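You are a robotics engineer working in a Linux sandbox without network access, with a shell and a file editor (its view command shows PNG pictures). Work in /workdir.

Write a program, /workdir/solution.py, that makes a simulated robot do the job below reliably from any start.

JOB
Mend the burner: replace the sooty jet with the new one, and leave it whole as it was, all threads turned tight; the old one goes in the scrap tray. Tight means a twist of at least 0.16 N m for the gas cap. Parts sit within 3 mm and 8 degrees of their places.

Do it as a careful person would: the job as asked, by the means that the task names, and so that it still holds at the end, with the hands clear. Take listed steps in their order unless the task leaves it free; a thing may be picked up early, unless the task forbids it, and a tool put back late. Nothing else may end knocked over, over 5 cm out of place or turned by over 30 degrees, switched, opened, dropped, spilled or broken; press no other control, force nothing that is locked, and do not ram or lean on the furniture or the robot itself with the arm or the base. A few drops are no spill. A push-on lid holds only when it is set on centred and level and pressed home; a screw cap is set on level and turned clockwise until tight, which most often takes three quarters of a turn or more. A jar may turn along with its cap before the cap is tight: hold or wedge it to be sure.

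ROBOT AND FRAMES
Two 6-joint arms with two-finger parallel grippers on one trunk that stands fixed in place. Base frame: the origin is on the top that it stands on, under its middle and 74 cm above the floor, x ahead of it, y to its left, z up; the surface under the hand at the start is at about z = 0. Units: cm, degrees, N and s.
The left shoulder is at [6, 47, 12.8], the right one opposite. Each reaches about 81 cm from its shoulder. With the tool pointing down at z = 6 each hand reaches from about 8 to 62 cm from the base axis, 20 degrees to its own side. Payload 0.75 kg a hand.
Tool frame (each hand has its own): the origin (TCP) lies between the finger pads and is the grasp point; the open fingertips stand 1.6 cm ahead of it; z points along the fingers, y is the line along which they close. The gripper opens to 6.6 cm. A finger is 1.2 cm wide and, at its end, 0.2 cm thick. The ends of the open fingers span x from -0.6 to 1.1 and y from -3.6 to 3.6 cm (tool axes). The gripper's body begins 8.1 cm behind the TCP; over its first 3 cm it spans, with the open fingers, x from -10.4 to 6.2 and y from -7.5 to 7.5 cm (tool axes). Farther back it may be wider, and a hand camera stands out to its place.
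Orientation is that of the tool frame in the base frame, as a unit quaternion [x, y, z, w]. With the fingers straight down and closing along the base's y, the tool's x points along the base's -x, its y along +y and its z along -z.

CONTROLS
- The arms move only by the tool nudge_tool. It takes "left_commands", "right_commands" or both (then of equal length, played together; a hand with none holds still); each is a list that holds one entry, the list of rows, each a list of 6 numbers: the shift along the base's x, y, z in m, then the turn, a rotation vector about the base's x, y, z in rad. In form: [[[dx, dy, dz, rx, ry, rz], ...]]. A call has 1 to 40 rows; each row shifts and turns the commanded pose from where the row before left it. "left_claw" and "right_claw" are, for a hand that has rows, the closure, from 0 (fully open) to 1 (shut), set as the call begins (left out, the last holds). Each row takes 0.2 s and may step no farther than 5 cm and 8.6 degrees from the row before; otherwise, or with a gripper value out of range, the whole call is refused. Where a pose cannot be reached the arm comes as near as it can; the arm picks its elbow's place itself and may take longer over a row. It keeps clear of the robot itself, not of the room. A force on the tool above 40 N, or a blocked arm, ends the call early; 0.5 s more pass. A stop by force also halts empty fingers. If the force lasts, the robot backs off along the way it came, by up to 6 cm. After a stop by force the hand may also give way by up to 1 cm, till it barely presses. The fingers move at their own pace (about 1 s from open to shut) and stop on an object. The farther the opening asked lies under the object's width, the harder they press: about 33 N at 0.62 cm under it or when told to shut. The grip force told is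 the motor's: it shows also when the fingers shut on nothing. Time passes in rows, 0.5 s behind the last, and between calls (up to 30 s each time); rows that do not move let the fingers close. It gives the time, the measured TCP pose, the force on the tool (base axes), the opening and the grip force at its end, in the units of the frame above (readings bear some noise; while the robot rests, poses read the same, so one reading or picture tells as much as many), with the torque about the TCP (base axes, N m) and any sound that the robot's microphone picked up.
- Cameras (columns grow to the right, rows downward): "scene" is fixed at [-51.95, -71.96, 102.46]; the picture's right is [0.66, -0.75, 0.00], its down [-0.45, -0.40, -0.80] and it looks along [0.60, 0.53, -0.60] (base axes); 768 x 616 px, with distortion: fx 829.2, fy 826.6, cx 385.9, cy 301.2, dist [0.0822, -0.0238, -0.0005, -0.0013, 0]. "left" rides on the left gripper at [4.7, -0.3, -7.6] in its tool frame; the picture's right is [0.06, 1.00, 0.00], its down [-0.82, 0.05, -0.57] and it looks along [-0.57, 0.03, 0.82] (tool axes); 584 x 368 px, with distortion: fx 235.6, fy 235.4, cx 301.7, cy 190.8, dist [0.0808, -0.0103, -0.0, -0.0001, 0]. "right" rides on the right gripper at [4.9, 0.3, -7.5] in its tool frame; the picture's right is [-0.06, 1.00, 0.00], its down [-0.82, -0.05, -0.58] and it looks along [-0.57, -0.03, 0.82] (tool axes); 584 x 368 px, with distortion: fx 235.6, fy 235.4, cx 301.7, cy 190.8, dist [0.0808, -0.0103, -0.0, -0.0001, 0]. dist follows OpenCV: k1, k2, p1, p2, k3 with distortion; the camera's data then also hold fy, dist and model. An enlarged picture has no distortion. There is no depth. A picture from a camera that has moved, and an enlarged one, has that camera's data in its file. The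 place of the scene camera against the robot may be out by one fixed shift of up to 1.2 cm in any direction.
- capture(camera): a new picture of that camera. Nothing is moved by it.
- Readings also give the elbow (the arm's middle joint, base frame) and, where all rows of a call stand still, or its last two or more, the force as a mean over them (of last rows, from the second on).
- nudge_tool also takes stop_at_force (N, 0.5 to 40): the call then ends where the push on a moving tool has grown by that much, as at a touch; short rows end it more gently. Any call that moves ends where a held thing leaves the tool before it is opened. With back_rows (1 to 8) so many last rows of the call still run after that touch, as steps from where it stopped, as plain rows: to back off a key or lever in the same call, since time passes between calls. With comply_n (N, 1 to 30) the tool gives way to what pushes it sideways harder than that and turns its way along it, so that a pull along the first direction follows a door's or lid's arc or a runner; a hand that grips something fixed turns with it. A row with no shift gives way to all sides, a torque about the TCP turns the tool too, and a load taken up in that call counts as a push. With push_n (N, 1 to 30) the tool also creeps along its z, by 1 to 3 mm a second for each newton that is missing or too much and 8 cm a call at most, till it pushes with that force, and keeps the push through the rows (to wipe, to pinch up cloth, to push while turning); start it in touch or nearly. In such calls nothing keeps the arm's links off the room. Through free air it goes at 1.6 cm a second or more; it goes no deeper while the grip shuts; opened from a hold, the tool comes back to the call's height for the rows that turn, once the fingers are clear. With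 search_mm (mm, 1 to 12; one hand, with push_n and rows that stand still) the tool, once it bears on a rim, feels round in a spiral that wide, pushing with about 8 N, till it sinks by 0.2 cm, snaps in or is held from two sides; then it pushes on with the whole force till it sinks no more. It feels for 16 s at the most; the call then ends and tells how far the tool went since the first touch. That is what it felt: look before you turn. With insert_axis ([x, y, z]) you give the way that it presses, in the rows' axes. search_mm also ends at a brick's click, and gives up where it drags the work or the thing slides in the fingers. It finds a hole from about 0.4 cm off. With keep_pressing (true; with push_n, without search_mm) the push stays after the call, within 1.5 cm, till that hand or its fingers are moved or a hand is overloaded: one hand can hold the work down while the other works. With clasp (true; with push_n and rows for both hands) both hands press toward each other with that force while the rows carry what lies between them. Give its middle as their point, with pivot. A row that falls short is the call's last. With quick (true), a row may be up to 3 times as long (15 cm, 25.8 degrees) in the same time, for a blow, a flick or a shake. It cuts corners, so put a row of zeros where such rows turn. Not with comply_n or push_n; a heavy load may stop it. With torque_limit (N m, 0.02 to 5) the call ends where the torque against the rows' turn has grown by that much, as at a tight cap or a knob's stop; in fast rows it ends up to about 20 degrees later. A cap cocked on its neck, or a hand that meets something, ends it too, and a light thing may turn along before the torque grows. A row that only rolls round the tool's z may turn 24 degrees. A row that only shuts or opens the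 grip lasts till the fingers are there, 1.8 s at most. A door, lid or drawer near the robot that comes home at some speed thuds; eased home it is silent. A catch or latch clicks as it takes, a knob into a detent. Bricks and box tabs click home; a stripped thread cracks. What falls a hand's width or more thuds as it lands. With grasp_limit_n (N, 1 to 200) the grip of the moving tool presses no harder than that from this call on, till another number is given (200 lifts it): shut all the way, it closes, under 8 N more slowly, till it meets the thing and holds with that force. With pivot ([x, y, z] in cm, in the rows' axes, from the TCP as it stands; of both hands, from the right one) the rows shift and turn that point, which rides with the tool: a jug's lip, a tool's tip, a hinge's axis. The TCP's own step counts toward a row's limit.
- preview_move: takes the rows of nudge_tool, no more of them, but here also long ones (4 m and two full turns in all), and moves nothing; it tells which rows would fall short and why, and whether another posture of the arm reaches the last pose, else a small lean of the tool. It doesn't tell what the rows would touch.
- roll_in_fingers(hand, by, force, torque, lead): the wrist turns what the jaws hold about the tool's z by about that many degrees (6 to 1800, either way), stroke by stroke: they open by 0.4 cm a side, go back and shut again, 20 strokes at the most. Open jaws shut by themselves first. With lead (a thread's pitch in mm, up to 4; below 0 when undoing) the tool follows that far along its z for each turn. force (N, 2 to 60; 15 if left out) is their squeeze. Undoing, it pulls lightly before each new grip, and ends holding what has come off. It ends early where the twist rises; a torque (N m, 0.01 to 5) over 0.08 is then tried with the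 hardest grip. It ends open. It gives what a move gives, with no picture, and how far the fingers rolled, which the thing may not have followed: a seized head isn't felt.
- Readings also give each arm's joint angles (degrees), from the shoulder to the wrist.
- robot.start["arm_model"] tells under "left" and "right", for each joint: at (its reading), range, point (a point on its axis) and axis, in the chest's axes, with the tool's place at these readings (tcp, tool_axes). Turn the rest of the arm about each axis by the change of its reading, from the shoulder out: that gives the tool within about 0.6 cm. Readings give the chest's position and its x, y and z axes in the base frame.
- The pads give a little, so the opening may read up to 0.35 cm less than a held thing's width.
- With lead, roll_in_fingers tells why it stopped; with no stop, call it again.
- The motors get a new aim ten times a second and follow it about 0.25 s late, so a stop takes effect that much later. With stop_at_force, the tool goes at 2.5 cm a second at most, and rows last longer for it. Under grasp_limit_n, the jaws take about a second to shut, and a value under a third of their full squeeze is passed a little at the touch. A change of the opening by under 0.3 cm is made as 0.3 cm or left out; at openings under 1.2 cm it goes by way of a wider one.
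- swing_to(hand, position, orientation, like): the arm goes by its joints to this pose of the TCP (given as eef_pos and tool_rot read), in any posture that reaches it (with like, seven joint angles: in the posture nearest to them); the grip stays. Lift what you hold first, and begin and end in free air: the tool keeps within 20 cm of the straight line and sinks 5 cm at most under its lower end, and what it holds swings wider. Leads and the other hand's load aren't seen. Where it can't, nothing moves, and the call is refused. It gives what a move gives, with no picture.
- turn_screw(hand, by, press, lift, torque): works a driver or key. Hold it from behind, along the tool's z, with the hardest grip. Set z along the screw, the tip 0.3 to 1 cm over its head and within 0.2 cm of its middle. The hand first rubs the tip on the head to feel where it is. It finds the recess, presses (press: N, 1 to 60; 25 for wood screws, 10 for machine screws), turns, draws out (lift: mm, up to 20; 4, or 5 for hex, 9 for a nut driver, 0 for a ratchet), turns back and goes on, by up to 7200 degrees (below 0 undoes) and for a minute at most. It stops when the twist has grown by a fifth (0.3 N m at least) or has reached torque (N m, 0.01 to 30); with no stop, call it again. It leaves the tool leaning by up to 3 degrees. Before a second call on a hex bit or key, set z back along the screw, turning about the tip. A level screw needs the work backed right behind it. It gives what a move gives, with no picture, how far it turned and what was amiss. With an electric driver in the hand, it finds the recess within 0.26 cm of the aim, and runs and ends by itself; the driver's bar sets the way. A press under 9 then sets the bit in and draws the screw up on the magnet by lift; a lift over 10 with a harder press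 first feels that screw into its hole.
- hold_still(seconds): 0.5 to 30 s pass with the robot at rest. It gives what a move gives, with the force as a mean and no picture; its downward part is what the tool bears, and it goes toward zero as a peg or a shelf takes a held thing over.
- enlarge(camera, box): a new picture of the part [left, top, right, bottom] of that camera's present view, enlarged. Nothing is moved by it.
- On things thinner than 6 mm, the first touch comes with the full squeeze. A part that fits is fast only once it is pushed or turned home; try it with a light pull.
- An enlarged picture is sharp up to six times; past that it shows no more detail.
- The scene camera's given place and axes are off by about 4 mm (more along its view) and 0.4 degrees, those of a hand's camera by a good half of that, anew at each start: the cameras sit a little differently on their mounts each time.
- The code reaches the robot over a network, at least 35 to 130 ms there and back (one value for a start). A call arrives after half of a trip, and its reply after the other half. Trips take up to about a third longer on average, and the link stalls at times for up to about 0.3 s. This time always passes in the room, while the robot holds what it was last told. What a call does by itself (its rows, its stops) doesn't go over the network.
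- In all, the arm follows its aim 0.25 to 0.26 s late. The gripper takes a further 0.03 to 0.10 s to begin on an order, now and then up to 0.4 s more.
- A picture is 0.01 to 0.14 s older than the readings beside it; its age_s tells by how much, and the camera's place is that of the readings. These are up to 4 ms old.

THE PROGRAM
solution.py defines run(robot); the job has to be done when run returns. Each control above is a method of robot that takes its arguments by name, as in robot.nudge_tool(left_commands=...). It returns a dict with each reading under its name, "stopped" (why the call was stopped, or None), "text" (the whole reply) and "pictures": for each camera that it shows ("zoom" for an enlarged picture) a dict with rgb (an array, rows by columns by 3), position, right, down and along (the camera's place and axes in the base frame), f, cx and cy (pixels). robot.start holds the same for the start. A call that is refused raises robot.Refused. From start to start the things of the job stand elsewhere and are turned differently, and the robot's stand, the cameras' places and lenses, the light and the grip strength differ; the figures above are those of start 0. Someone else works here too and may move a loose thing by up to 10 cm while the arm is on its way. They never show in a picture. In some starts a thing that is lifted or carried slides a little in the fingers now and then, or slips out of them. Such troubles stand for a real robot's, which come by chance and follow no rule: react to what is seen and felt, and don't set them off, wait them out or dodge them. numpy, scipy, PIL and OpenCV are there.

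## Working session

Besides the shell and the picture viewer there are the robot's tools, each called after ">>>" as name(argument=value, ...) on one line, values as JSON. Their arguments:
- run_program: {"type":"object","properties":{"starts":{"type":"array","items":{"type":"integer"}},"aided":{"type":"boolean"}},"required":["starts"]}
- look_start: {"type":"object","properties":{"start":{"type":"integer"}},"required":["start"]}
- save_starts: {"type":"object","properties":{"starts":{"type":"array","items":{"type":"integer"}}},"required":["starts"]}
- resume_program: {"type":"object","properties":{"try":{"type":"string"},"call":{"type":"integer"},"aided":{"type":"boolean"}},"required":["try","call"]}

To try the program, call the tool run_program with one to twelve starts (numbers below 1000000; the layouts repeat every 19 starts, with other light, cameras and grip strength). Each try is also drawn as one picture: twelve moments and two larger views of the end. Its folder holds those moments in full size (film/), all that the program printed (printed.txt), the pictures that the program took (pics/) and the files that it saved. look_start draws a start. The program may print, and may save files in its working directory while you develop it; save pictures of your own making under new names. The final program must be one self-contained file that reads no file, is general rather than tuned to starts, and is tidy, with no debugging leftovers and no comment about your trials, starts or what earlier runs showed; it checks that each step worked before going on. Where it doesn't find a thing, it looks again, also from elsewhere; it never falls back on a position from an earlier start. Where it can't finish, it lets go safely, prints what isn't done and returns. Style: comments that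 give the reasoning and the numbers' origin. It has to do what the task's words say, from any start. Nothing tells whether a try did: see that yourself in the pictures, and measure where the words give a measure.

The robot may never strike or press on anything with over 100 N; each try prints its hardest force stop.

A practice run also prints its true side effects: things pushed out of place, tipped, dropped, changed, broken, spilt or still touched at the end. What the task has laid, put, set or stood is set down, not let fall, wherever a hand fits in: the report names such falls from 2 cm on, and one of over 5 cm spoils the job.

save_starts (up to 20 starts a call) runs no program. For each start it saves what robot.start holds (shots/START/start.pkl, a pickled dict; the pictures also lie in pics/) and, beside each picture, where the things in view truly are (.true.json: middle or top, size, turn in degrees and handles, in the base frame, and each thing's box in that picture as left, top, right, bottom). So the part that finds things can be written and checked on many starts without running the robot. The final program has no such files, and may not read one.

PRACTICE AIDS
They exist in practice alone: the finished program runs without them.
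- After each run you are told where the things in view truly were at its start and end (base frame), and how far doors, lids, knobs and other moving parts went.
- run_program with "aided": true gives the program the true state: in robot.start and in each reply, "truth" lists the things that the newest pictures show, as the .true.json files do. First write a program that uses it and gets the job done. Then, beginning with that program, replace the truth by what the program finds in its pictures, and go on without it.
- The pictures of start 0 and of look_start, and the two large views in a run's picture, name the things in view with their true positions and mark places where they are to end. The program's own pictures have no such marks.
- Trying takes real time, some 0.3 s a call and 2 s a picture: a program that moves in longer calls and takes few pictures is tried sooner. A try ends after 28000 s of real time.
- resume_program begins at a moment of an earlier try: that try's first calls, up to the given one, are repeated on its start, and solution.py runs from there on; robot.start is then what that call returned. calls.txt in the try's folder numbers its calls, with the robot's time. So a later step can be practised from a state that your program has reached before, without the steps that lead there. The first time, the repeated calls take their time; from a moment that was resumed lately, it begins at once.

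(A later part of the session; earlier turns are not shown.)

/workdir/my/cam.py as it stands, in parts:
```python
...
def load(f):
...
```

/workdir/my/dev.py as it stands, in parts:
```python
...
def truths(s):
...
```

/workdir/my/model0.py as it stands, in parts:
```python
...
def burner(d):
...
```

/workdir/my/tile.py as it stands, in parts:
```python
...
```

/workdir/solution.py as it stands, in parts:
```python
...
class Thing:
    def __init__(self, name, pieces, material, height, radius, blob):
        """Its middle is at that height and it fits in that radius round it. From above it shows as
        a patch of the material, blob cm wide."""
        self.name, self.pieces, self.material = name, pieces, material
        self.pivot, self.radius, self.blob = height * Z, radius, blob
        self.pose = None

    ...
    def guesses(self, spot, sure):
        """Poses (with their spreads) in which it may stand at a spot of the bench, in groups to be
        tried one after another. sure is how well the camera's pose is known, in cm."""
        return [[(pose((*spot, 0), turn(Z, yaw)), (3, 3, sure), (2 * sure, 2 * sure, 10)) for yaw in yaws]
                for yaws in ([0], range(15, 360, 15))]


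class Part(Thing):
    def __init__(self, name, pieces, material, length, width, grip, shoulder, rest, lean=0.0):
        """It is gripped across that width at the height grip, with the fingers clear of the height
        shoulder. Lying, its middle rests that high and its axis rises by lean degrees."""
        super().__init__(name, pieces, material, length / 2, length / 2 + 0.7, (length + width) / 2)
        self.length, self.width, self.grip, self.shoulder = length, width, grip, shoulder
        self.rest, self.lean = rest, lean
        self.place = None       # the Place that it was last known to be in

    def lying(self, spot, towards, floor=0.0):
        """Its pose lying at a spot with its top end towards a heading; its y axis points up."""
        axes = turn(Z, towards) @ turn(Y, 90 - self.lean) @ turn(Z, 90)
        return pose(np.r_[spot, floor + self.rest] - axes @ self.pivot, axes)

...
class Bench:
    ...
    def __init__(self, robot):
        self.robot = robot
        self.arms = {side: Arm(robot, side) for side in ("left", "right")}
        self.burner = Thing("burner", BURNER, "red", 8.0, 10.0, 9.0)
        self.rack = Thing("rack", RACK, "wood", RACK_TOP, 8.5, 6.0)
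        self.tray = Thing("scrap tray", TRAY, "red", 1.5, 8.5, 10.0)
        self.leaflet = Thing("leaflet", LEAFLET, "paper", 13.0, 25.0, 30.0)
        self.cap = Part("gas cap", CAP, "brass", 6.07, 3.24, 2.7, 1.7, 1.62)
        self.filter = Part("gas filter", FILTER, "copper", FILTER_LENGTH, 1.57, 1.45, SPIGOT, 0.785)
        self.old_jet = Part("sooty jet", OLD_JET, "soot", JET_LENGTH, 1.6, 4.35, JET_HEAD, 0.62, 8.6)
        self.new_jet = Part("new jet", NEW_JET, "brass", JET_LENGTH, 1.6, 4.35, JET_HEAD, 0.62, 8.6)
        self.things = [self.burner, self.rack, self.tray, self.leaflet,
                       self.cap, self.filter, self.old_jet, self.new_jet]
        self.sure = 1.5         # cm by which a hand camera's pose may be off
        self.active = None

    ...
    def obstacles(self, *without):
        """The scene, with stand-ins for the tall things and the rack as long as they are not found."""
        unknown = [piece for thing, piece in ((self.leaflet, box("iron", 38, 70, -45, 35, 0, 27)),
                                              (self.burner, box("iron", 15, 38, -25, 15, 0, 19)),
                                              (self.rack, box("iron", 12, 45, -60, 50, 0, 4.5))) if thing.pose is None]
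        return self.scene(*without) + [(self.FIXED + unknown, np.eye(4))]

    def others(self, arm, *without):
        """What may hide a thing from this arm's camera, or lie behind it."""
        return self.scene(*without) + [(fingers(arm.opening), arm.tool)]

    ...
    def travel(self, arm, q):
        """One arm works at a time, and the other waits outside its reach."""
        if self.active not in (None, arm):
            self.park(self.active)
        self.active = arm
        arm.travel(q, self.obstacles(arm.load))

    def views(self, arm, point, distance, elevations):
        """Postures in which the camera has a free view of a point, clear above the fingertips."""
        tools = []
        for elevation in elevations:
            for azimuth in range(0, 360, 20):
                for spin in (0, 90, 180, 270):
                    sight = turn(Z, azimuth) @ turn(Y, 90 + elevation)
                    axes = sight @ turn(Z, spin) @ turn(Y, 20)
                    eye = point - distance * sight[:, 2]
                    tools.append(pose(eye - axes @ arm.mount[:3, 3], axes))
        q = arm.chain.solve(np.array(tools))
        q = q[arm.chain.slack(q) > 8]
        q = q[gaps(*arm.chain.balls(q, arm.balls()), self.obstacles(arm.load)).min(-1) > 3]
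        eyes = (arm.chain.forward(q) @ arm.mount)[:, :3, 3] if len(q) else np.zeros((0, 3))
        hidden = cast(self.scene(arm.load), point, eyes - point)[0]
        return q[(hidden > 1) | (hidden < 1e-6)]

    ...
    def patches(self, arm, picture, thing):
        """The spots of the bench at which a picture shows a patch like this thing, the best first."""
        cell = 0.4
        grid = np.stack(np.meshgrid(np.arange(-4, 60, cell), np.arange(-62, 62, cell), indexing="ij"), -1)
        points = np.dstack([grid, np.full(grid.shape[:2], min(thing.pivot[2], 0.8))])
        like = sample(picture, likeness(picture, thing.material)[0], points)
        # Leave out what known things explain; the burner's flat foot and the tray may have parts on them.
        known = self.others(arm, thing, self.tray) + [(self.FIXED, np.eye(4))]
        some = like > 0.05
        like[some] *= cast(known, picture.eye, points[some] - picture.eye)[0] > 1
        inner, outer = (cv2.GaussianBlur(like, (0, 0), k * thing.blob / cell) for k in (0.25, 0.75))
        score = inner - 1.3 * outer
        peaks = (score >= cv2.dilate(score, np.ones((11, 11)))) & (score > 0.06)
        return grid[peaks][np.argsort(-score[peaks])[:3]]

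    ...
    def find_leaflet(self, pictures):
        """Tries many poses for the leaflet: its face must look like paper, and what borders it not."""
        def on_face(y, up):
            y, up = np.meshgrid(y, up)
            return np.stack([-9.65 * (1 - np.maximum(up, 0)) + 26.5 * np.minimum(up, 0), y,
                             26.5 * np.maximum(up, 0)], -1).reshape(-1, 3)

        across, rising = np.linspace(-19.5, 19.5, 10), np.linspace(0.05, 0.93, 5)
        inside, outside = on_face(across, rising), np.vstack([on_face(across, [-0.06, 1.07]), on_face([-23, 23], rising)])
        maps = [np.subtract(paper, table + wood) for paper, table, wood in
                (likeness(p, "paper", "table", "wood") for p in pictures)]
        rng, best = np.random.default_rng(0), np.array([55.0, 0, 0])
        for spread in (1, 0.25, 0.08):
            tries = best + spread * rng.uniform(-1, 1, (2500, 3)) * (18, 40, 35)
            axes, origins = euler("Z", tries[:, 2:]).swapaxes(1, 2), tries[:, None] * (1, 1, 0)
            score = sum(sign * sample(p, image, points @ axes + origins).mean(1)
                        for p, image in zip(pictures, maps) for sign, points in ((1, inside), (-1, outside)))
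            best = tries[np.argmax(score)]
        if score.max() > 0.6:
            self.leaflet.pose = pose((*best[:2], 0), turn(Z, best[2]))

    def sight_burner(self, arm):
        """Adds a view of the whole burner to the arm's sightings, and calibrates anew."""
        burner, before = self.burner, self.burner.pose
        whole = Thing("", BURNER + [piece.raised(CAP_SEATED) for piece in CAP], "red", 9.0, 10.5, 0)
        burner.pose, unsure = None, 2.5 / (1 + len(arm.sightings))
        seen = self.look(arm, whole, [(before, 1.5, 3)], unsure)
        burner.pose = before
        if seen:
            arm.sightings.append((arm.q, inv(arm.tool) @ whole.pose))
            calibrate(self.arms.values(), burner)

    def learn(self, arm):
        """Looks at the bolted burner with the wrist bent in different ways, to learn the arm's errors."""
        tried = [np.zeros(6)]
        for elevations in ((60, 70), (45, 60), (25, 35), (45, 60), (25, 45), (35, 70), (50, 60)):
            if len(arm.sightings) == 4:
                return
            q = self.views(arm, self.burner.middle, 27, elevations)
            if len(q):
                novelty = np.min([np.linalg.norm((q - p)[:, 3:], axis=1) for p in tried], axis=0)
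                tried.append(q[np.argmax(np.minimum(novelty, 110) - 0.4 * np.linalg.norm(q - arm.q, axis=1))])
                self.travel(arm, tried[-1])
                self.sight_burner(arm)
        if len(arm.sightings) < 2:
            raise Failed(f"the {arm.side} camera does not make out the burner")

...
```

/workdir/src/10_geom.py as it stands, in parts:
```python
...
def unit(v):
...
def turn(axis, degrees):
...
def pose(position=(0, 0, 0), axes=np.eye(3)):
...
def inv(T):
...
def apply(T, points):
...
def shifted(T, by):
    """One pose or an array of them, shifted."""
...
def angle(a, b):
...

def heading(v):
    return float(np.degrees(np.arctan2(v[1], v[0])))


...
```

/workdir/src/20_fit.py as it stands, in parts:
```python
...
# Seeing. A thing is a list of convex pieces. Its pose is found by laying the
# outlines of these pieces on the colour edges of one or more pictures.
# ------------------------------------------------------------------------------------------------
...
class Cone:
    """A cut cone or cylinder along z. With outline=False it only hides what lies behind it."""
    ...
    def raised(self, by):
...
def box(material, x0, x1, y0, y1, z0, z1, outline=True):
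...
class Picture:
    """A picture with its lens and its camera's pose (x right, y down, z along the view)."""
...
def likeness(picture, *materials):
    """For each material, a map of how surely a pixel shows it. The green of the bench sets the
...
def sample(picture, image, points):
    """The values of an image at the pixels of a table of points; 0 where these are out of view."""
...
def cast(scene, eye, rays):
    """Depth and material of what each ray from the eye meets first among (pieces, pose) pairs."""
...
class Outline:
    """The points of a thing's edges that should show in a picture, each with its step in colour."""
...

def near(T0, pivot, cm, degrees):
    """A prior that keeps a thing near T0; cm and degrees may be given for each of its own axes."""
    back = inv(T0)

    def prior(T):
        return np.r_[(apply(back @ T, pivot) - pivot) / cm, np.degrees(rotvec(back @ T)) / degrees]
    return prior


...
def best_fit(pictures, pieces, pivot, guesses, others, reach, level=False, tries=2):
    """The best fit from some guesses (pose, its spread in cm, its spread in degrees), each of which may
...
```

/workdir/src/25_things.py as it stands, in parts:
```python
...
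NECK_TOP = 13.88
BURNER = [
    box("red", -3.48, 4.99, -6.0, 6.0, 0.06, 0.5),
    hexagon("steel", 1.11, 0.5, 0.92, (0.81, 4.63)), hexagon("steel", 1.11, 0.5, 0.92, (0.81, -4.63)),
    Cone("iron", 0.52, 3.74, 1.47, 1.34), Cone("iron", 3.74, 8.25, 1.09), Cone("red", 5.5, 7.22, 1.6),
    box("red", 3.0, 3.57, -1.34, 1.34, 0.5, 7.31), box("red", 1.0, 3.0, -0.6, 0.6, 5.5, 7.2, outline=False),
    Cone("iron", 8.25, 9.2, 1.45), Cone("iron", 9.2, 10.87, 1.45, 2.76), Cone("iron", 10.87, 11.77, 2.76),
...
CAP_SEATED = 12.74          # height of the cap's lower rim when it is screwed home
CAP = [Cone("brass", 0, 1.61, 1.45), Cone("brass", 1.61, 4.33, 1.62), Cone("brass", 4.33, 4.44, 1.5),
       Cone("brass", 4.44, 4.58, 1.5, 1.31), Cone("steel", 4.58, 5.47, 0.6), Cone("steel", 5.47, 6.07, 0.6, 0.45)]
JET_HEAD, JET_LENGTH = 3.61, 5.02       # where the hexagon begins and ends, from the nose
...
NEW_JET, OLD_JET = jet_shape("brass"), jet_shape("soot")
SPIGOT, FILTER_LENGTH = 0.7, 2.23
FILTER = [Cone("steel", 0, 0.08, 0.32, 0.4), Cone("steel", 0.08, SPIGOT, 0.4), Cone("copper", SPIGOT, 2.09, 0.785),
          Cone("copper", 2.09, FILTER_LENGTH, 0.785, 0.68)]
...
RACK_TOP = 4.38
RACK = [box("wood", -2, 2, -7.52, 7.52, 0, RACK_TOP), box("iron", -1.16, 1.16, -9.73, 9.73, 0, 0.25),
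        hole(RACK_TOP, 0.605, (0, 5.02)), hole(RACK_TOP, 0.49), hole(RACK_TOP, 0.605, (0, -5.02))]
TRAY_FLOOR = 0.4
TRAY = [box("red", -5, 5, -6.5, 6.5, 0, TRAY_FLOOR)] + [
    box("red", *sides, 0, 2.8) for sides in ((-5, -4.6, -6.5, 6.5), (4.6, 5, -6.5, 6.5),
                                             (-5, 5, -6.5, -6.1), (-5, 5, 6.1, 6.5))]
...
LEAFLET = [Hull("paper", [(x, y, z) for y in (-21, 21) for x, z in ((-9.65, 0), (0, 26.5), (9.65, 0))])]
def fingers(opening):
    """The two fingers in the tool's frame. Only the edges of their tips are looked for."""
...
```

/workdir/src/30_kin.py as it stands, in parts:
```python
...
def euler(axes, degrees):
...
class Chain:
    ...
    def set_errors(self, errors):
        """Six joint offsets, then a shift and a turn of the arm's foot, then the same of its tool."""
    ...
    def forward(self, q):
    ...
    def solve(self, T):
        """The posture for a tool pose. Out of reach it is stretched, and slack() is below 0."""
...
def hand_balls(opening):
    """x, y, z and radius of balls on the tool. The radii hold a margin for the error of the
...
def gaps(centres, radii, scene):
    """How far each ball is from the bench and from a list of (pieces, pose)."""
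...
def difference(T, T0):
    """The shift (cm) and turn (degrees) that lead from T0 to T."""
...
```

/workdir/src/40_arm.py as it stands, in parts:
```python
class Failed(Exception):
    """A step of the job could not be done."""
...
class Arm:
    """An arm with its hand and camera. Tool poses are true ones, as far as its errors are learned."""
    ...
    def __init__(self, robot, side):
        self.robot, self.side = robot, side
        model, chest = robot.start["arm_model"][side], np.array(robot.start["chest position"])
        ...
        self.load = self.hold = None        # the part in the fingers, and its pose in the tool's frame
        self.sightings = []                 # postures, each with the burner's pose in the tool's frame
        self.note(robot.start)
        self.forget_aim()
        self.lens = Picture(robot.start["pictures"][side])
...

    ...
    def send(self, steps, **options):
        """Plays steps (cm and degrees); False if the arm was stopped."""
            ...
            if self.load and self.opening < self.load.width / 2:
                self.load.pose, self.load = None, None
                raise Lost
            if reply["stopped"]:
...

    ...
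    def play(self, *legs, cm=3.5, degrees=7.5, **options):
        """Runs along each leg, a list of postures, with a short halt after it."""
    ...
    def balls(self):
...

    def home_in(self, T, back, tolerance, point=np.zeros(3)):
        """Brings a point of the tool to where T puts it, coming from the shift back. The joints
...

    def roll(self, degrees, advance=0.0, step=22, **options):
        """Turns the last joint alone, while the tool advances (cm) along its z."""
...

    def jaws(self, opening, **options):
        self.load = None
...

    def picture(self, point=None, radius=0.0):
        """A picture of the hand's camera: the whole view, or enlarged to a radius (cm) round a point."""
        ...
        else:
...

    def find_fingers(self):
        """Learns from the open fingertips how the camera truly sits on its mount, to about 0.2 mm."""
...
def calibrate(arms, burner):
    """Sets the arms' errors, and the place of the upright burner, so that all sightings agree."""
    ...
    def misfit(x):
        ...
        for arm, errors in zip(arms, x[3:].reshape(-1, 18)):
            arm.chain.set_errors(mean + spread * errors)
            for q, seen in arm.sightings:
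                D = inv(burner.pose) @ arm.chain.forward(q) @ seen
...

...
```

```bash
cd /workdir && export OMP_NUM_THREADS=1 && cat > my/t20.py <<'E'
exec(open('my/dev.py').read())
for s in range(19):
    t=truths(s)
    g=lambda n:(np.round(t[n]['centre'],1).tolist(),t[n].get('yaw'),t[n].get('tilt')) if n in t else None
    print(s,'cap',g('gas cap') and g('gas cap')[0][:2],'jet',g('new jet'),'leaf',g('leaflet'),'tray',g('scrap tray'),[k for k in t if k not in('new jet','gas cap','leaflet','scrap tray')])
E
python3 my/t20.py
```

```text
0 cap [27.0, 2.0] jet ([24.2, -4.5, 1.0], 98.0, 71) leaf ([52.1, 1.7, 13.3], -92.0, 0) tray ([27.0, 38.0, 1.4], -90.0, 0) []
1 cap [27.0, 2.0] jet ([44.5, -18.5, 0.6], -82.0, 81) leaf ([63.1, 10.3, 13.3], -96.0, 0) tray ([27.0, 38.0, 1.4], -90.0, 0) []
2 cap [22.0, -8.0] jet ([25.0, -37.4, 0.6], 81.0, 81) leaf ([56.8, 1.5, 13.3], -77.0, 0) tray ([22.0, 28.0, 1.4], -90.0, 0) []
3 cap [22.0, 2.0] jet ([16.7, -12.5, 0.6], 83.0, 81) leaf None tray ([22.0, 38.0, 1.4], -90.0, 0) ['ball valve lever']
4 cap [22.0, -13.0] jet ([27.9, -34.2, 0.6], 101.0, 81) leaf ([57.2, -23.5, 13.3], -81.0, 0) tray ([22.0, 23.0, 1.4], -90.0, 0) []
5 cap [22.0, -13.0] jet ([20.7, -24.9, 0.6], 25.0, 81) leaf None tray ([22.0, 23.0, 1.4], -90.0, 0) []
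6 cap [27.0, 2.0] jet ([10.7, -13.2, 0.6], -139.0, 81) leaf ([58.7, -0.1, 13.3], -70.0, 0) tray ([27.0, 38.0, 1.4], -90.0, 0) []
7 cap [22.0, -3.0] jet ([23.8, -16.6, 0.6], -12.0, 81) leaf ([50.3, -7.2, 13.3], -80.0, 0) tray ([22.0, 33.0, 1.4], -90.0, 0) []
8 cap [27.0, 2.0] jet ([13.1, -28.0, 0.6], -112.0, 81) leaf None tray ([27.0, 38.0, 1.4], -90.0, 0) []
9 cap [27.0, -3.0] jet ([34.0, -14.3, 0.6], -148.0, 81) leaf ([52.9, -1.4, 13.3], -100.0, 0) tray ([27.0, 33.0, 1.4], -90.0, 0) []
10 cap [27.0, 2.0] jet ([38.5, 4.4, 0.6], -57.0, 81) leaf None tray ([27.0, 38.0, 1.4], -90.0, 0) []
11 cap [27.0, 2.0] jet ([16.9, 0.9, 0.6], 80.0, 81) leaf None tray ([27.0, 38.0, 1.4], -90.0, 0) []
12 cap [22.0, -13.0] jet ([9.3, -15.1, 0.6], 160.0, 81) leaf ([52.6, -16.8, 13.3], -91.0, 0) tray ([22.0, 23.0, 1.4], -90.0, 0) []
13 cap [22.0, -3.0] jet ([15.6, -13.1, 0.6], 36.0, 81) leaf ([49.3, -6.4, 13.3], -107.0, 0) tray ([22.0, 33.0, 1.4], -90.0, 0) ['ball valve lever']
14 cap [22.0, -3.0] jet ([14.3, -26.1, 0.6], -65.0, 81) leaf ([59.4, -14.1, 13.3], -81.0, 0) tray ([22.0, 33.0, 1.4], -90.0, 0) []
15 cap [22.0, -13.0] jet ([12.3, -28.3, 0.6], -144.0, 81) leaf ([51.8, -21.8, 13.3], -102.0, 0) tray ([22.0, 23.0, 1.4], -90.0, 0) []
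16 cap [22.0, -8.0] jet ([34.3, -9.0, 0.6], -150.0, 81) leaf ([61.4, -6.3, 13.3], -98.0, 0) tray ([22.0, 28.0, 1.4], -90.0, 0) []
17 cap [27.0, -8.0] jet ([32.5, -28.0, 0.6], 160.0, 81) leaf None tray ([27.0, 28.0, 1.4], -90.0, 0) []
18 cap [22.0, 2.0] jet ([11.6, -27.2, 0.6], -87.0, 81) leaf ([50.0, -0.2, 13.3], -76.0, 0) tray ([22.0, 38.0, 1.4], -90.0, 0) []
```

View /workdir/shots/0/pics/000_scene.png

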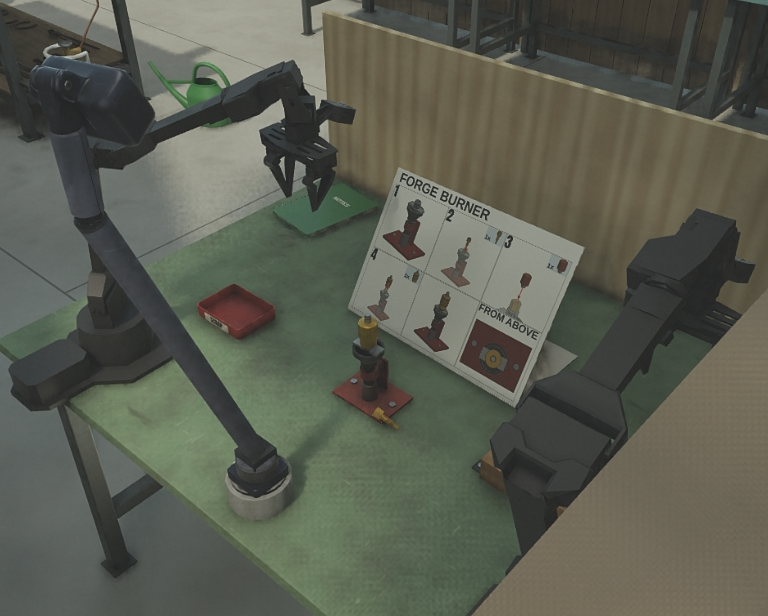

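```bash
cd /workdir
python3 - <<'E'
import re
p='src/10_geom.py'; s=open(p).read()
s=s.replace('''def heading(v):''','''def respun(T, towards):
    """T spun about its z so that its y points as nearly as it can in a direction."""
    x = unit(np.cross(towards, T[:3, 2]))
    return pose(T[:3, 3], np.c_[x, np.cross(T[:3, 2], x), T[:3, 2]])


def spun(poses, degrees):
    """Each of some poses at each of some spins about its z."""
    return np.asarray(poses)[:, None] @ np.array([pose(axes=turn(Z, spin)) for spin in degrees])


def heading(v):''')
open(p,'w').write(s)

p='src/20_fit.py'; s=open(p).read()
s=s.replace('''def near(T0, pivot, cm, degrees):''','''def in_view(picture, pieces, T, others):
    """The share of a thing's outline that other things leave to be seen."""
    return len(Outline(picture, pieces, T, others).points) / max(len(Outline(picture, pieces, T).points), 60)


def near(T0, pivot, cm, degrees):''')
open(p,'w').write(s)

p='src/40_arm.py'; s=open(p).read()
a=s.index('    def home_in('); b=s.index('    def roll(')
s=s[:a]+'''    def home_in(self, T, back, tolerance, point=np.zeros(3), tries=5):
        """Brings a point of the tool to where T puts it, coming from the shift back. The joints
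        stick and then jump, so small corrections don't work; but the same run-up ends at about the
        same place, so it is repeated with the mean miss made up for."""
        line = self.chain.solve(np.array([shifted(T, share * back) for share in (1, 0.6, 0.45, 0.3, 0.15, 0)]))
        away = line[0] - line[-1]
        line[0] += np.where(away < -0.1 * self.RUN_UP, -1, 1) * np.maximum(self.RUN_UP - np.abs(away), 0)
        retreat = np.linspace(self.meant, line[0], 6)
        for gain in (1, 0.7, 0.5, 0.4, 0.3, 0.3, 0.3)[:tries]:
            if not self.play(retreat, line, cm=1.0, degrees=3):
                return False
            retreat, self.sag = line[::-1], self.sag + gain * (line[-1] - self.q)
            miss = apply(self.tool, point) - apply(T, point)
            along = miss @ unit(back)
            if (np.linalg.norm(miss - along * unit(back)) < tolerance and abs(along) < 0.05 + tolerance
                    and np.linalg.norm(difference(self.tool, T)[3:]) < 1.2):
                break
        return True

'''+s[b:]
a=s.index('    def jaws('); b=s.index('    def picture(')
s=s[:a]+'''    def jaws(self, opening, force=200):
        self.load = None
        closure = float(np.clip(1 - opening / self.OPEN, 0, 1))
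        self.send([np.zeros(6)] * 2, **{f"{self.side}_claw": closure}, grasp_limit_n=force)

    def shut_on(self, part, force=200):
        """True if the fingers stop at the part's width; the pads give, and a hexagon is wider by
        15 % across its corners."""
        self.jaws(0, force)
        return part.width - 0.4 < self.opening < part.width + 0.3

'''+s[b:]
s=s.replace('''                self.load.pose, self.load = None, None
''','''                self.load = None
''')
s=s.replace('''        self.sightings = []                 # postures, each with the burner's pose in the tool's frame
''','''        self.sightings = []                 # postures, each with the burner's pose in the tool's frame
        self.errors = np.zeros(18)          # as learned from these
''')
s=s.replace('''            arm.chain.set_errors(mean + spread * errors)
''','''            arm.errors = mean + spread * errors
            arm.chain.set_errors(arm.errors)
''')
open(p,'w').write(s)
E
cat > src/50_see.py <<'E'
# ------------------------------------------------------------------------------------------------
# The bench: what is where, and how to find out.
# ------------------------------------------------------------------------------------------------
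SEEN = 0.62     # a fit counts if this share of the outline is found; true ones reach 0.7 to 1
DOWN = np.diag([-1.0, 1, -1])       # the tool's axes with the fingers straight down


class Thing:
    def __init__(self, name, pieces, material, height, radius, blob):
        """Its middle is at that height and it fits in that radius round it. From above it shows as
        a patch of the material, blob cm wide."""
        self.name, self.pieces, self.material = name, pieces, material
        self.pivot, self.radius, self.blob = height * Z, radius, blob
        self.pose = None

    @property
    def middle(self):
        return apply(self.pose, self.pivot)

    def guesses(self, spot, sure):
        """Poses (with their spreads) in which it may stand at a spot of the bench, in groups to be
        tried one after another. sure is how well the camera's pose is known, in cm."""
        return [[(pose((*spot, 0), turn(Z, yaw)), (3, 3, sure), (2 * sure, 2 * sure, 10)) for yaw in yaws]
                for yaws in ([0], range(15, 360, 15))]


class Part(Thing):
    def __init__(self, name, pieces, material, length, width, grip, shoulder, rest, lean=0.0):
        """It is gripped across that width at the height grip, with the fingers clear of the height
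        shoulder. Lying, its middle rests that high and its axis rises by lean degrees."""
        super().__init__(name, pieces, material, length / 2, length / 2 + 0.7, (length + width) / 2)
        self.length, self.width, self.grip, self.shoulder = length, width, grip, shoulder
        self.rest, self.lean = rest, lean
        self.hexagonal = any(isinstance(piece, Hull) for piece in pieces)
        self.place = None       # the Place that it was last seen at

    def lying(self, spot, towards, floor=0.0):
        """Its pose lying at a spot with its top end towards a heading; its y axis points up."""
        axes = turn(Z, towards) @ turn(Y, 90 - self.lean) @ turn(Z, 90)
        return pose(np.r_[spot, floor + self.rest] - axes @ self.pivot, axes)

    def guesses(self, spot, sure):
        lying = [(self.lying(spot, towards), (1, 0.15 + sure, 1), (5, 20, 10)) for towards in range(0, 360, 20)]
        standing = [(pose((*spot, z), turn(X, over)), (1, 1, 0.1 + sure), (2, 2, 30))
                    for z, over in ((0, 0), (self.length, 180))]
        return [lying + standing]

    def spins(self, T):
        """The pose T at the spins that look different."""
        return spun([T], (0, 20, 40) if self.hexagonal else (0,))[0]


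class Bench:
    # What stands fixed round the work: the trunk, the arms' feet, and the walls behind and beside.
    FIXED = [Cone("iron", 0, 45, 5.5), box("iron", 62, 70, -90, 90, 0, 90), box("iron", -50, 70, -90, -72, 0, 90)] + [
        Cone("iron", 0, top, r, at=(6, y)) for y in (47, -47) for top, r in ((2.5, 11), (12, 7.5))]
    # Spots that cover the bench between them, to be looked at when the scene camera gives no hint.
    SURVEY = ((22, -34), (24, -14), (38, -18), (10, -14), (38, -42), (25, 4), (24, 28), (38, 14), (10, 16), (38, 40))

    def __init__(self, robot):
        self.robot = robot
        self.arms = [Arm(robot, side) for side in ("left", "right")]
        self.burner = Thing("burner", BURNER, "red", 8.0, 10.0, 9.0)
        self.rack = Thing("rack", RACK, "wood", RACK_TOP, 8.5, 6.0)
        self.tray = Thing("scrap tray", TRAY, "red", 1.5, 8.5, 10.0)
        self.leaflet = Thing("leaflet", LEAFLET, "paper", 13.0, 25.0, 30.0)
        self.cap = Part("gas cap", CAP, "brass", 6.07, 3.24, 2.7, 1.5, 1.62)
        self.filter = Part("gas filter", FILTER, "copper", FILTER_LENGTH, 1.57, 1.45, SPIGOT, 0.785)
        self.old_jet = Part("sooty jet", OLD_JET, "soot", JET_LENGTH, 1.6, 4.35, JET_HEAD, 0.62, 8.6)
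        self.new_jet = Part("new jet", NEW_JET, "brass", JET_LENGTH, 1.6, 4.35, JET_HEAD, 0.62, 8.6)
        self.things = [self.burner, self.rack, self.tray, self.leaflet,
                       self.cap, self.filter, self.old_jet, self.new_jet]
        self.sure = 1.5         # cm by which a hand camera's pose may be off
        self.active = None

    def scene(self, *without):
        return [(thing.pieces, thing.pose) for thing in self.things if thing.pose is not None and thing not in without]

    def obstacles(self, *without):
        """The scene, with stand-ins for the tall things and the rack as long as they are not found."""
        unknown = [piece for thing, piece in ((self.leaflet, box("iron", 38, 70, -45, 35, 0, 27)),
                                              (self.cap, box("iron", 5, 50, -45, 45, 0, 6.5)),
                                              (self.burner, box("iron", 15, 38, -25, 15, 0, 19)),
                                              (self.rack, box("iron", 12, 45, -60, 50, 0, 4.5))) if thing.pose is None]
        return self.scene(*without) + [(self.FIXED + unknown, np.eye(4))]

    def others(self, arm, *without):
        """What may hide a thing from this arm's camera, or lie behind it."""
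        return self.scene(*without) + ([(fingers(arm.opening), arm.tool)] if arm else [])

    def park(self, arm):
        arm.travel(arm.chain.solve(pose((30, arm.chain.shoulder[1], 32), DOWN)), self.obstacles(arm.load))

    def travel(self, arm, q):
        """One arm works at a time, and the other waits outside its reach."""
        if self.active not in (None, arm):
            self.park(self.active)
        self.active = arm
        arm.chain.set_errors(arm.errors)        # an anchor holds for one place only
        arm.travel(q, self.obstacles(arm.load))

    def views(self, arm, point, distance, elevations):
        """Postures in which the camera has a free view of a point, clear above the fingertips."""
        tools = []
        for elevation in elevations:
            for azimuth in range(0, 360, 20):
                for spin in (0, 90, 180, 270):
                    sight = turn(Z, azimuth) @ turn(Y, 90 + elevation)
                    axes = sight @ turn(Z, spin) @ turn(Y, 20)
                    eye = point - distance * sight[:, 2]
                    tools.append(pose(eye - axes @ arm.mount[:3, 3], axes))
        q = arm.chain.solve(np.array(tools))
        q = q[arm.chain.slack(q) > 8]
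        q = q[gaps(*arm.chain.balls(q, arm.balls()), self.obstacles(arm.load)).min(-1) > 3]
        eyes = (arm.chain.forward(q) @ arm.mount)[:, :3, 3] if len(q) else np.zeros((0, 3))
        hidden = cast(self.scene(arm.load), point, eyes - point)[0]
        return q[(hidden > 1) | (hidden < 1e-6)]

    def face(self, point, distance, arms=None):
        """Points a camera at a point from above, with little travel, and gives its arm; None if no
        arm can. The nearer arm is asked first, with some favour for the one at work."""
        arms = arms or sorted(self.arms, key=lambda arm: abs(point[1] - arm.chain.shoulder[1]) - 20 * (arm is self.active))
        for elevations in ((65, 80), (35, 50)):
            for arm in arms:
                q = self.views(arm, np.asarray(point, float), distance, elevations)
                if len(q):
                    self.travel(arm, q[np.argmin(np.linalg.norm(q - arm.q, axis=1) + np.abs(q[:, 3]) / 2)])
                    return arm
        return None

    def look(self, arm, picture, thing, guesses, reach, level=False, tries=2, shown=0.0):
        """Fits a thing in a picture and notes its pose, if it is seen with that share of it in view."""
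        others = self.others(arm, thing)
        found = best_fit([picture], thing.pieces, thing.pivot, guesses, others, reach, level, tries)
        if found.support < SEEN or (shown and in_view(picture, thing.pieces, found.pose, others) < shown):
            return False
        thing.pose = found.pose
        return True

    def patches(self, arm, picture, thing):
        """The spots of the bench at which a picture shows a patch like this thing, the best first."""
        cell = 0.4
        grid = np.stack(np.meshgrid(np.arange(-4, 60, cell), np.arange(-62, 62, cell), indexing="ij"), -1)
        points = np.dstack([grid, np.full(grid.shape[:2], min(thing.pivot[2], 0.8))])
        like = sample(picture, likeness(picture, thing.material)[0], points)
        # Leave out what known things explain; the burner's flat foot and the tray may have parts on them.
        known = self.others(arm, thing, self.tray) + [(self.FIXED, np.eye(4))]
        some = like > 0.05
        like[some] *= cast(known, picture.eye, points[some] - picture.eye)[0] > 1
        inner, outer = (cv2.GaussianBlur(like, (0, 0), k * thing.blob / cell) for k in (0.25, 0.75))
        score = inner - 1.3 * outer
        peaks = (score >= cv2.dilate(score, np.ones((11, 11)))) & (score > 0.06)
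        return grid[peaks][np.argsort(-score[peaks])]

    def spot(self, arm, thing, around):
        """Looks for a thing within 20 cm of a spot, from where the arm is."""
        reach = thing.blob / 2
        spots = self.patches(arm, arm.picture(), thing)
        for spot in spots[np.linalg.norm(spots - around, axis=1) < 20][:3]:
            groups = thing.guesses(spot, self.sure)
            zoom = arm.picture(apply(groups[0][0][0], thing.pivot), thing.radius + reach)
            if any(self.look(arm, zoom, thing, guesses, reach, True, tries=4, shown=0.6) for guesses in groups):
                return True
        return False

    def scene_picture(self):
        return Picture(self.robot.capture(camera="scene")["pictures"]["scene"])

    def seek(self, thing):
        """Finds a thing on the bench: where it last was, where the scene camera shows something
        like it, or anywhere."""
        last = [] if thing.pose is None else [thing.middle[:2]]
        thing.pose = None
        for distance in (32, 40, 24):
            for spot in (*last, *self.patches(None, self.scene_picture(), thing)[:3], *self.SURVEY):
                arm = self.face((*spot, 0), distance + thing.radius)
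                if arm and self.spot(arm, thing, spot):
                    return
        raise Failed(f"the {thing.name} is not to be found")

    def find_leaflet(self, pictures):
        """Tries many poses for the leaflet: its face must look like paper, and what borders it not."""
        def on_face(y, up):
            y, up = np.meshgrid(y, up)
            return np.stack([-9.65 * (1 - np.maximum(up, 0)) + 26.5 * np.minimum(up, 0), y,
                             26.5 * np.maximum(up, 0)], -1).reshape(-1, 3)

        across, rising = np.linspace(-19.5, 19.5, 10), np.linspace(0.05, 0.93, 5)
        inside, outside = on_face(across, rising), np.vstack([on_face(across, [-0.06, 1.07]), on_face([-23, 23], rising)])
        maps = [np.subtract(paper, table + wood) for paper, table, wood in
                (likeness(p, "paper", "table", "wood") for p in pictures)]
        rng, best = np.random.default_rng(0), np.array([55.0, 0, 0])
        for spread in (1, 0.25, 0.08):
            tries = best + spread * rng.uniform(-1, 1, (2500, 3)) * (18, 40, 35)
            axes, origins = euler("Z", tries[:, 2:]).swapaxes(1, 2), tries[:, None] * (1, 1, 0)
            score = sum(sign * sample(p, image, points @ axes + origins).mean(1)
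                        for p, image in zip(pictures, maps) for sign, points in ((1, inside), (-1, outside)))
            best = tries[np.argmax(score)]
        if score.max() > 0.6:
            self.leaflet.pose = pose((*best[:2], 0), turn(Z, best[2]))

    def sight_burner(self, arm):
        """Adds a view of the whole burner to the arm's sightings, and calibrates anew."""
        whole, pivot = BURNER + [piece.raised(CAP_SEATED) for piece in CAP], 9 * Z
        reach = 2.5 / (1 + len(arm.sightings))
        picture = arm.picture(apply(self.burner.pose, pivot), 10.5 + reach)
        found = best_fit([picture], whole, pivot, [(self.burner.pose, 1.5, 3)],
                         self.others(arm, self.burner, self.cap), reach)
        if found.support > 0.72:
            arm.sightings.append((arm.q, inv(arm.tool) @ found.pose))
            calibrate(self.arms, self.burner)
            self.cap.pose = shifted(self.burner.pose, CAP_SEATED * Z)

    def learn(self, arm):
        """Looks at the bolted burner with the wrist bent in different ways, to learn the arm's errors."""
        tried = [np.zeros(6)]
        for elevations in ((60, 70), (45, 60), (25, 35), (45, 60), (25, 45), (35, 70), (50, 60)):
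            if len(arm.sightings) == 4:
                return
            q = self.views(arm, self.burner.middle, 27, elevations)
            if len(q):
                novelty = np.min([np.linalg.norm((q - p)[:, 3:], axis=1) for p in tried], axis=0)
                tried.append(q[np.argmax(np.minimum(novelty, 110) - 0.4 * np.linalg.norm(q - arm.q, axis=1))])
                self.travel(arm, tried[-1])
                self.sight_burner(arm)
        if len(arm.sightings) < 2:
            raise Failed(f"the {arm.side} camera does not make out the burner")

    def anchor(self, arm, picture, thing):
        """Fits a bolted thing, and shifts the arm's model by what is still amiss in this posture."""
        pivot = Z * (NECK_TOP if thing is self.burner else RACK_TOP)
        found = best_fit([picture], thing.pieces, pivot, [(thing.pose, 0.12, 0.2)], self.others(arm, thing), 0.4)
        if found.support > SEEN:
            D = thing.pose @ inv(found.pose)
            arm.chain.foot, picture.camera = D @ arm.chain.foot, D @ picture.camera
            if arm.load:
                arm.load.pose = arm.tool @ arm.hold

    def survey(self):
        """Finds everything, and learns each arm's errors, before anything is touched."""
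        for arm in self.arms:
            self.park(arm)
        overviews = [self.scene_picture()]
        self.seek(self.burner)
        self.cap.pose = shifted(self.burner.pose, CAP_SEATED * Z)
        for arm in sorted(self.arms, key=lambda arm: arm is not self.active):
            side = np.sign(arm.chain.shoulder[1])
            # The fingertips show best against the bare bench.
            spots = (self.burner.middle + (0, side * y, -8) for y in (18, 10, 26))
            if not any(self.face(spot, 40, [arm]) and arm.find_fingers() for spot in spots):
                raise Failed(f"the {arm.side} camera does not make out its fingers")
            self.learn(arm)
            self.travel(arm, arm.chain.solve(pose((26, 20 * side, 34), DOWN)))
            overviews.append(arm.picture())
        self.find_leaflet(overviews)
        self.sure = 0.15
        for thing in sorted((self.tray, self.rack, self.new_jet), key=lambda thing: thing is self.tray):
            self.seek(thing)


E
cat > src/60_plan.py <<'E'
# ------------------------------------------------------------------------------------------------
# Choosing grasps. The fingers always close across a part's axis. The slant of a grasp is the angle
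# from the tool's z to the part's lower end, positive towards the tool's x.
# ------------------------------------------------------------------------------------------------
SLANTS = (0, -15, 15, -30, 30, -45, 45, -60, -70, -80, -90, -105, -120, -135, 80, 105, 130)
ALL_ROUND = range(0, 360, 15)
# How far the fingertips reach past the grasp point, how much wider than the part they open, and the
# cost. The later ones are for a part that lies against something.
GRIPS = ((0.7, 1.8, 0.0), (0.5, 1.4, 0.7), (0.45, 0.8, 2.0), (0.25, 0.65, 4.0))
STAND_OFF = 5.0


class Place:
    """Where a part may be put: a table of poses (a row for each spot, a column for each spin) in
    the frame of a host thing or of the bench. depth is how far the part is then in or over its host."""

    def __init__(self, host, table, depth=0.0, costs=0.0):
        self.host, self.table, self.depth = host, table, depth
        self.costs = np.zeros(len(table)) + costs

    @property
    def poses(self):
        return self.host.pose @ self.table if self.host else self.table

    def nearest(self, point):
        poses = self.poses[:, 0]
        return poses[np.argmin(np.linalg.norm(poses[:, :3, 3] - point, axis=1))]


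def hold_for(part, slant, bite):
    """The part's pose in the tool's frame, with the fingertips' corners 2.5 mm clear of its shoulder."""
    axes, pad = turn(Y, slant + 180), np.array([0.15, 0, 1.6 - bite])
    overhang = max((pad - corner) @ axes[:, 2] for corner in ((-0.6, 0, 1.6), (1.0, 0, 1.6)))
    return pose(pad - max(part.grip, part.shoulder + 0.25 + overhang) * axes[:, 2], axes)


def backed(T, cm):
    return shifted(T, -cm * T[..., :3, 2])


class Planner(Bench):
    def rate(self, arm, part, poses, hold, opening, depth):
        """The cost of taking or leaving a part at each of some poses with a hold; inf where it can't be."""
        tools = poses @ inv(hold)
        lean = np.degrees(np.arccos(np.clip(-tools[..., 2, 2], -1, 1)))
        lying = np.abs(poses[..., 2, 2]) < 0.7
        # A standing part is best seen, with its hole, when the camera is on the hand's upper side.
        cost = np.where(lying, (lean / 25) ** 2, (lean / 70) ** 2 + (2 * np.minimum(tools[..., 2, 0], 0)) ** 2)
        ok = lean < np.where(lying, 60, 100)
        if ok.any():
            T = tools[ok]
            q = arm.chain.solve(np.stack([T, backed(T, 2), backed(T, STAND_OFF), shifted(T, (depth + 3) * Z)], 1))
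            slack = arm.chain.slack(q).min(1)
            cost[ok] += np.maximum(25 - slack, 0) / 10 + np.abs(q[:, 0, 3:]) @ (0.004, 0.002, 0.003)
            reached = (slack > 6) & (np.ptp(q, axis=1).max(1) < 45)
            ok[ok], q = reached, q[reached]
        if ok.any():
            hand = np.vstack([hand_balls(opening), hand_balls(part.width)[:5], hand_balls(part.width)[13:18]])
            centres, radii = arm.chain.balls(q, hand)
            gap = gaps(centres, radii, self.obstacles(part)).min(1)
            cost[ok] += 4 * np.maximum(1 - gap / np.minimum(0.2 + 0.6 * radii, 2), 0).max(1) ** 2
            ok[ok] = gap.min(1) > -0.12
        return np.where(ok, cost, np.inf)

    def rate_place(self, part, place, slants):
        """The least costs of a place by arm, slant and spot."""
        bite, spread, _ = GRIPS[0]
        return place.costs + np.array([[
            self.rate(arm, part, place.poses, hold_for(part, slant, bite), part.width + spread, place.depth).min(1)
            for slant in slants] for arm in self.arms])

    def free_spots(self, part):
        """Spots of the bare bench, and their costs: the more room and the less way, the better."""
        grid = np.array([(x, y, 3.0) for x in range(10, 47, 6) for y in range(-42, 43, 6)])
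        room = np.min([piece.gap(apply(inv(T), grid)) for pieces, T in self.obstacles(part) for piece in pieces], 0)
        costs = (np.maximum(14 - room, 0) / 4) ** 2 + np.linalg.norm(grid - part.middle, axis=1) / 30
        return grid[room > 6, :2], costs[room > 6]

    def standing_room(self, part):
        spots, costs = self.free_spots(part)
        return Place(None, spun([pose((*spot, 0)) for spot in spots], range(0, 360, 60)), costs=costs)

    def lying_room(self, part, spots=None, host=None, floor=0.0):
        """A part is laid down 3 mm above its rest, which keeps the fingertips off the floor."""
        spots, costs = self.free_spots(part) if spots is None else (spots, np.zeros(len(spots)))
        towards = range(0, 360, 45)
        poses = [part.lying(spot, degrees, floor + 0.3) for spot in spots for degrees in towards]
        return Place(host, spun(poses, (90, -90)), costs=np.repeat(costs, len(towards)))

    def choose_grasp(self, part, place):
        """The arm, its tool's pose and its opening for taking a part, and where to put the part: in
        the place if one grasp serves for both, else at a spot from which a second grasp does."""
        depth = part.place.depth if part.place else 0.0
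        standing = abs(part.pose[2, 2]) > 0.7
        poses = spun([part.pose if standing else respun(part.pose, Z)], ALL_ROUND)[0]
        on_corners = np.sin(np.radians(3 * np.array(ALL_ROUND))) ** 2 * (part.hexagonal and standing)
        takes = np.array([[[
            self.rate(arm, part, poses, hold_for(part, slant, bite), part.width + spread, depth) + cost + on_corners
            for bite, spread, cost in GRIPS] for slant in SLANTS] for arm in self.arms])
        takes += 0.3 * np.array([arm is not self.active for arm in self.arms])[:, None, None, None]
        take, leave = takes.min((2, 3)), self.rate_place(part, place, SLANTS).min(2)
        total = take + leave
        if total.min() > 16:
            room = self.lying_room(part)
            between_them = self.rate_place(part, room, SLANTS)
            detour = take[..., None] + between_them + (between_them + leave[..., None]).min((0, 1))
            if detour.min() + 2 < total.min():
                best = np.unravel_index(np.argmin(detour), detour.shape)[2]
                total, place = detour[..., best], Place(None, room.table[[best]])
        if np.isinf(total.min()):
            raise Failed(f"no grasp takes the {part.name} from where it is to where it should go")
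        a, s = np.unravel_index(np.argmin(total), total.shape)
        g, k = np.unravel_index(np.argmin(takes[a, s]), takes.shape[2:])
        bite, spread, _ = GRIPS[g]
        return self.arms[a], poses[k] @ inv(hold_for(part, SLANTS[s], bite)), part.width + spread, place

    def choose_setting(self, arm, place):
        """The tool's pose that puts the held part in a place, near the present one; None if none does."""
        part, hold = arm.load, respun(arm.hold, Y)
        cost = self.rate(arm, part, place.poses, hold, part.width + 1.2, place.depth) + place.costs[:, None]
        tools = place.poses @ inv(hold)
        cost += np.minimum(np.linalg.norm(arm.chain.solve(tools) - arm.q, axis=-1) / 20, 1)
        return None if np.isinf(cost.min()) else tools[np.unravel_index(np.argmin(cost), cost.shape)]


E
cat > my/t21.py <<'E'
exec(open('my/dev.py').read())
class R: pass
def make(s):
    r=R(); r.start=pickle.load(open(f'shots/{s}/start.pkl','rb')); b=Planner(r); t=truths(s)
    x,y=t['gas cap']['centre'][:2]
    b.burner.pose=pose((x,y,0)); b.rack.pose=pose((x,y-33,0)); b.tray.pose=pose((x,y+36,0))
    l=t.get('leaflet'); b.leaflet.pose=pose((*l['centre'][:2],0),turn(Z,l['yaw']+90)) if l else pose((55,0,0))
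    j=t['new jet']; b.new_jet.lean=90-j['tilt']; b.new_jet.pose=b.new_jet.lying(j['centre'][:2],j['yaw'],j['centre'][2]-.6); b.new_jet.lean=8.6
    return b
def show(b,part,place):
    t=time.process_time()
    try: arm,T,op,to=b.choose_grasp(part,place)
    except Failed as e: print('   ',e); return False
    hold=inv(T)@part.pose; sl=np.degrees(np.arctan2(-hold[0,2],-hold[2,2])); arm.q=arm.chain.solve(T); arm.load=part; arm.hold=hold; b.active=arm; q0=arm.q
    S=b.choose_setting(arm,to); 
    if S is None: print('   no setting'); return False
    part.pose=S@hold; part.place=to; arm.load=None; arm.q=arm.chain.solve(S)
    if abs(part.pose[2,2])<.7: part.pose=shifted(part.pose,-.3*Z)
    print(f'   {part.name[:5]:5} {arm.side[0]} sl {sl:4.0f} op {op-part.width:.1f} lean {angle(T[:3,2],-Z):3.0f} side {np.degrees(np.arcsin(T[2,1])):3.0f}',q0.round().astype(int),'->',part.middle.round().astype(int),arm.q.round().astype(int),'' if to is place else 'STAGE',f'{time.process_time()-t:.1f}s')
    if to is not place: return show(b,part,place)
for s in map(int,sys.argv[1:]):
    b=make(s); print(s,b.burner.pose[:2,3])
    up=lambda host,z,d,xy=((0,0),):Place(host,spun([pose((*p,z)) for p in xy],ALL_ROUND),d)
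    neck=up(b.burner,NECK_TOP-JET_HEAD,JET_HEAD); top=up(b.burner,13.3,3.6)
    for part,pl in ((b.old_jet,neck),(b.filter,up(b.old_jet,JET_LENGTH-SPIGOT,SPIGOT)),(b.cap,top)): part.place=pl; part.pose=pl.poses[0,0]
    show(b,b.cap,b.standing_room(b.cap)); show(b,b.filter,up(b.rack,RACK_TOP-SPIGOT,SPIGOT,((0,5.02),(0,-5.02))))
    show(b,b.old_jet,b.lying_room(b.old_jet,[(0,0)],b.tray,TRAY_FLOOR)); show(b,b.new_jet,neck)
    show(b,b.filter,up(b.new_jet,JET_LENGTH-SPIGOT,SPIGOT)); show(b,b.cap,top)
E
export OMP_NUM_THREADS=1; timeout 500 python3 my/t21.py 0 2 12
```

```text
0 [27.  2.]
   gas c l sl  -15 op 1.8 lean  15 side   0 [ -59   25   68  -15   84 -103] -> [10 18  3] [-79  10 119  -5  66 -16]  3.1s
   gas f r sl  -15 op 1.8 lean  15 side   0 [ 62  30  59  13  84 121] -> [ 27 -26   5] [ 45   8 115   0  73   0]  1.2s
   sooty l sl  -70 op 1.8 lean  70 side   0 [-42  22 102 -79  69 -61] -> [27 38  1] [-31 -19 153  10  36 -39]  1.1s
   new j r sl  -90 op 1.8 lean  24 side  14 [ 70  20 108 -10  29 162] -> [27  2 13] [ 45  34  98 100  79  48]  0.7s
   gas f r sl  -15 op 1.8 lean  15 side   0 [ 45   8 115   0  73   0] -> [27  2 16] [ 62  30  59  13  84 121]  0.8s
   gas c l sl  -15 op 1.8 lean  15 side  -0 [-81  10 118  -2  67  -5] -> [27  2 16] [ -59   25   68  -15   84 -103]  1.0s
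2 [22. -8.]
   gas c r sl   -0 op 1.8 lean   0 side   0 [68 13 84  0 83 -7] -> [ 40 -24   3] [ 34  19 102   0  59 -26]  2.8s
   gas f r sl   -0 op 1.8 lean   0 side   0 [68 13 84  0 83 -7] -> [ 22 -36   5] [ 34 -21 145   0  56   4]  1.1s
   sooty l sl  -70 op 1.8 lean  70 side   0 [-56  28  90 -83  59 -68] -> [22 28  1] [-39 -13 148 -14  39  62]  0.9s
   new j r sl  -80 op 0.6 lean  30 side -30 [ 20  10 127  12  71 107] -> [22 -8 13] [ 38  14 123  89  77  44]  0.5s
   gas f r sl   -0 op 1.8 lean   0 side   0 [ 34 -21 145   0  56   4] -> [22 -8 16] [68 13 84  0 83 -7]  1.0s
   gas c r sl   -0 op 1.8 lean   0 side   0 [ 34  19 102   0  59   4] -> [22 -8 16] [68 13 84  0 83 -7]  1.0s
12 [ 22. -13.]
   gas c r sl   -0 op 1.8 lean   0 side   0 [65  4 96  0 80  5] -> [16  6  3] [79 43 60  0 77 19]  2.8s
   gas f r sl   -0 op 1.8 lean   0 side   0 [65  4 96  0 80  5] -> [ 22 -51   5] [-14 -28 150   0  58   1]  1.2s
   sooty l sl  -70 op 1.8 lean  70 side   0 [-59  36  77 -80  57 -76] -> [22 23  1] [-48  -6 141 -13  37  52]  0.9s
   new j r sl  -80 op 1.8 lean   1 side   0 [ 88   8 123  -1  49 109] -> [ 22 -13  13] [ 32  18 117  74  92  44]  0.7s
   gas f r sl   -0 op 1.8 lean   0 side   0 [-14 -28 150   0  58   1] -> [ 22 -13  16] [65  4 96  0 80  5]  0.9s
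   gas c r sl   -0 op 1.8 lean   0 side   0 [79 43 60  0 77  4] -> [ 22 -13  16] [65  4 96  0 80  5]  1.2s
```

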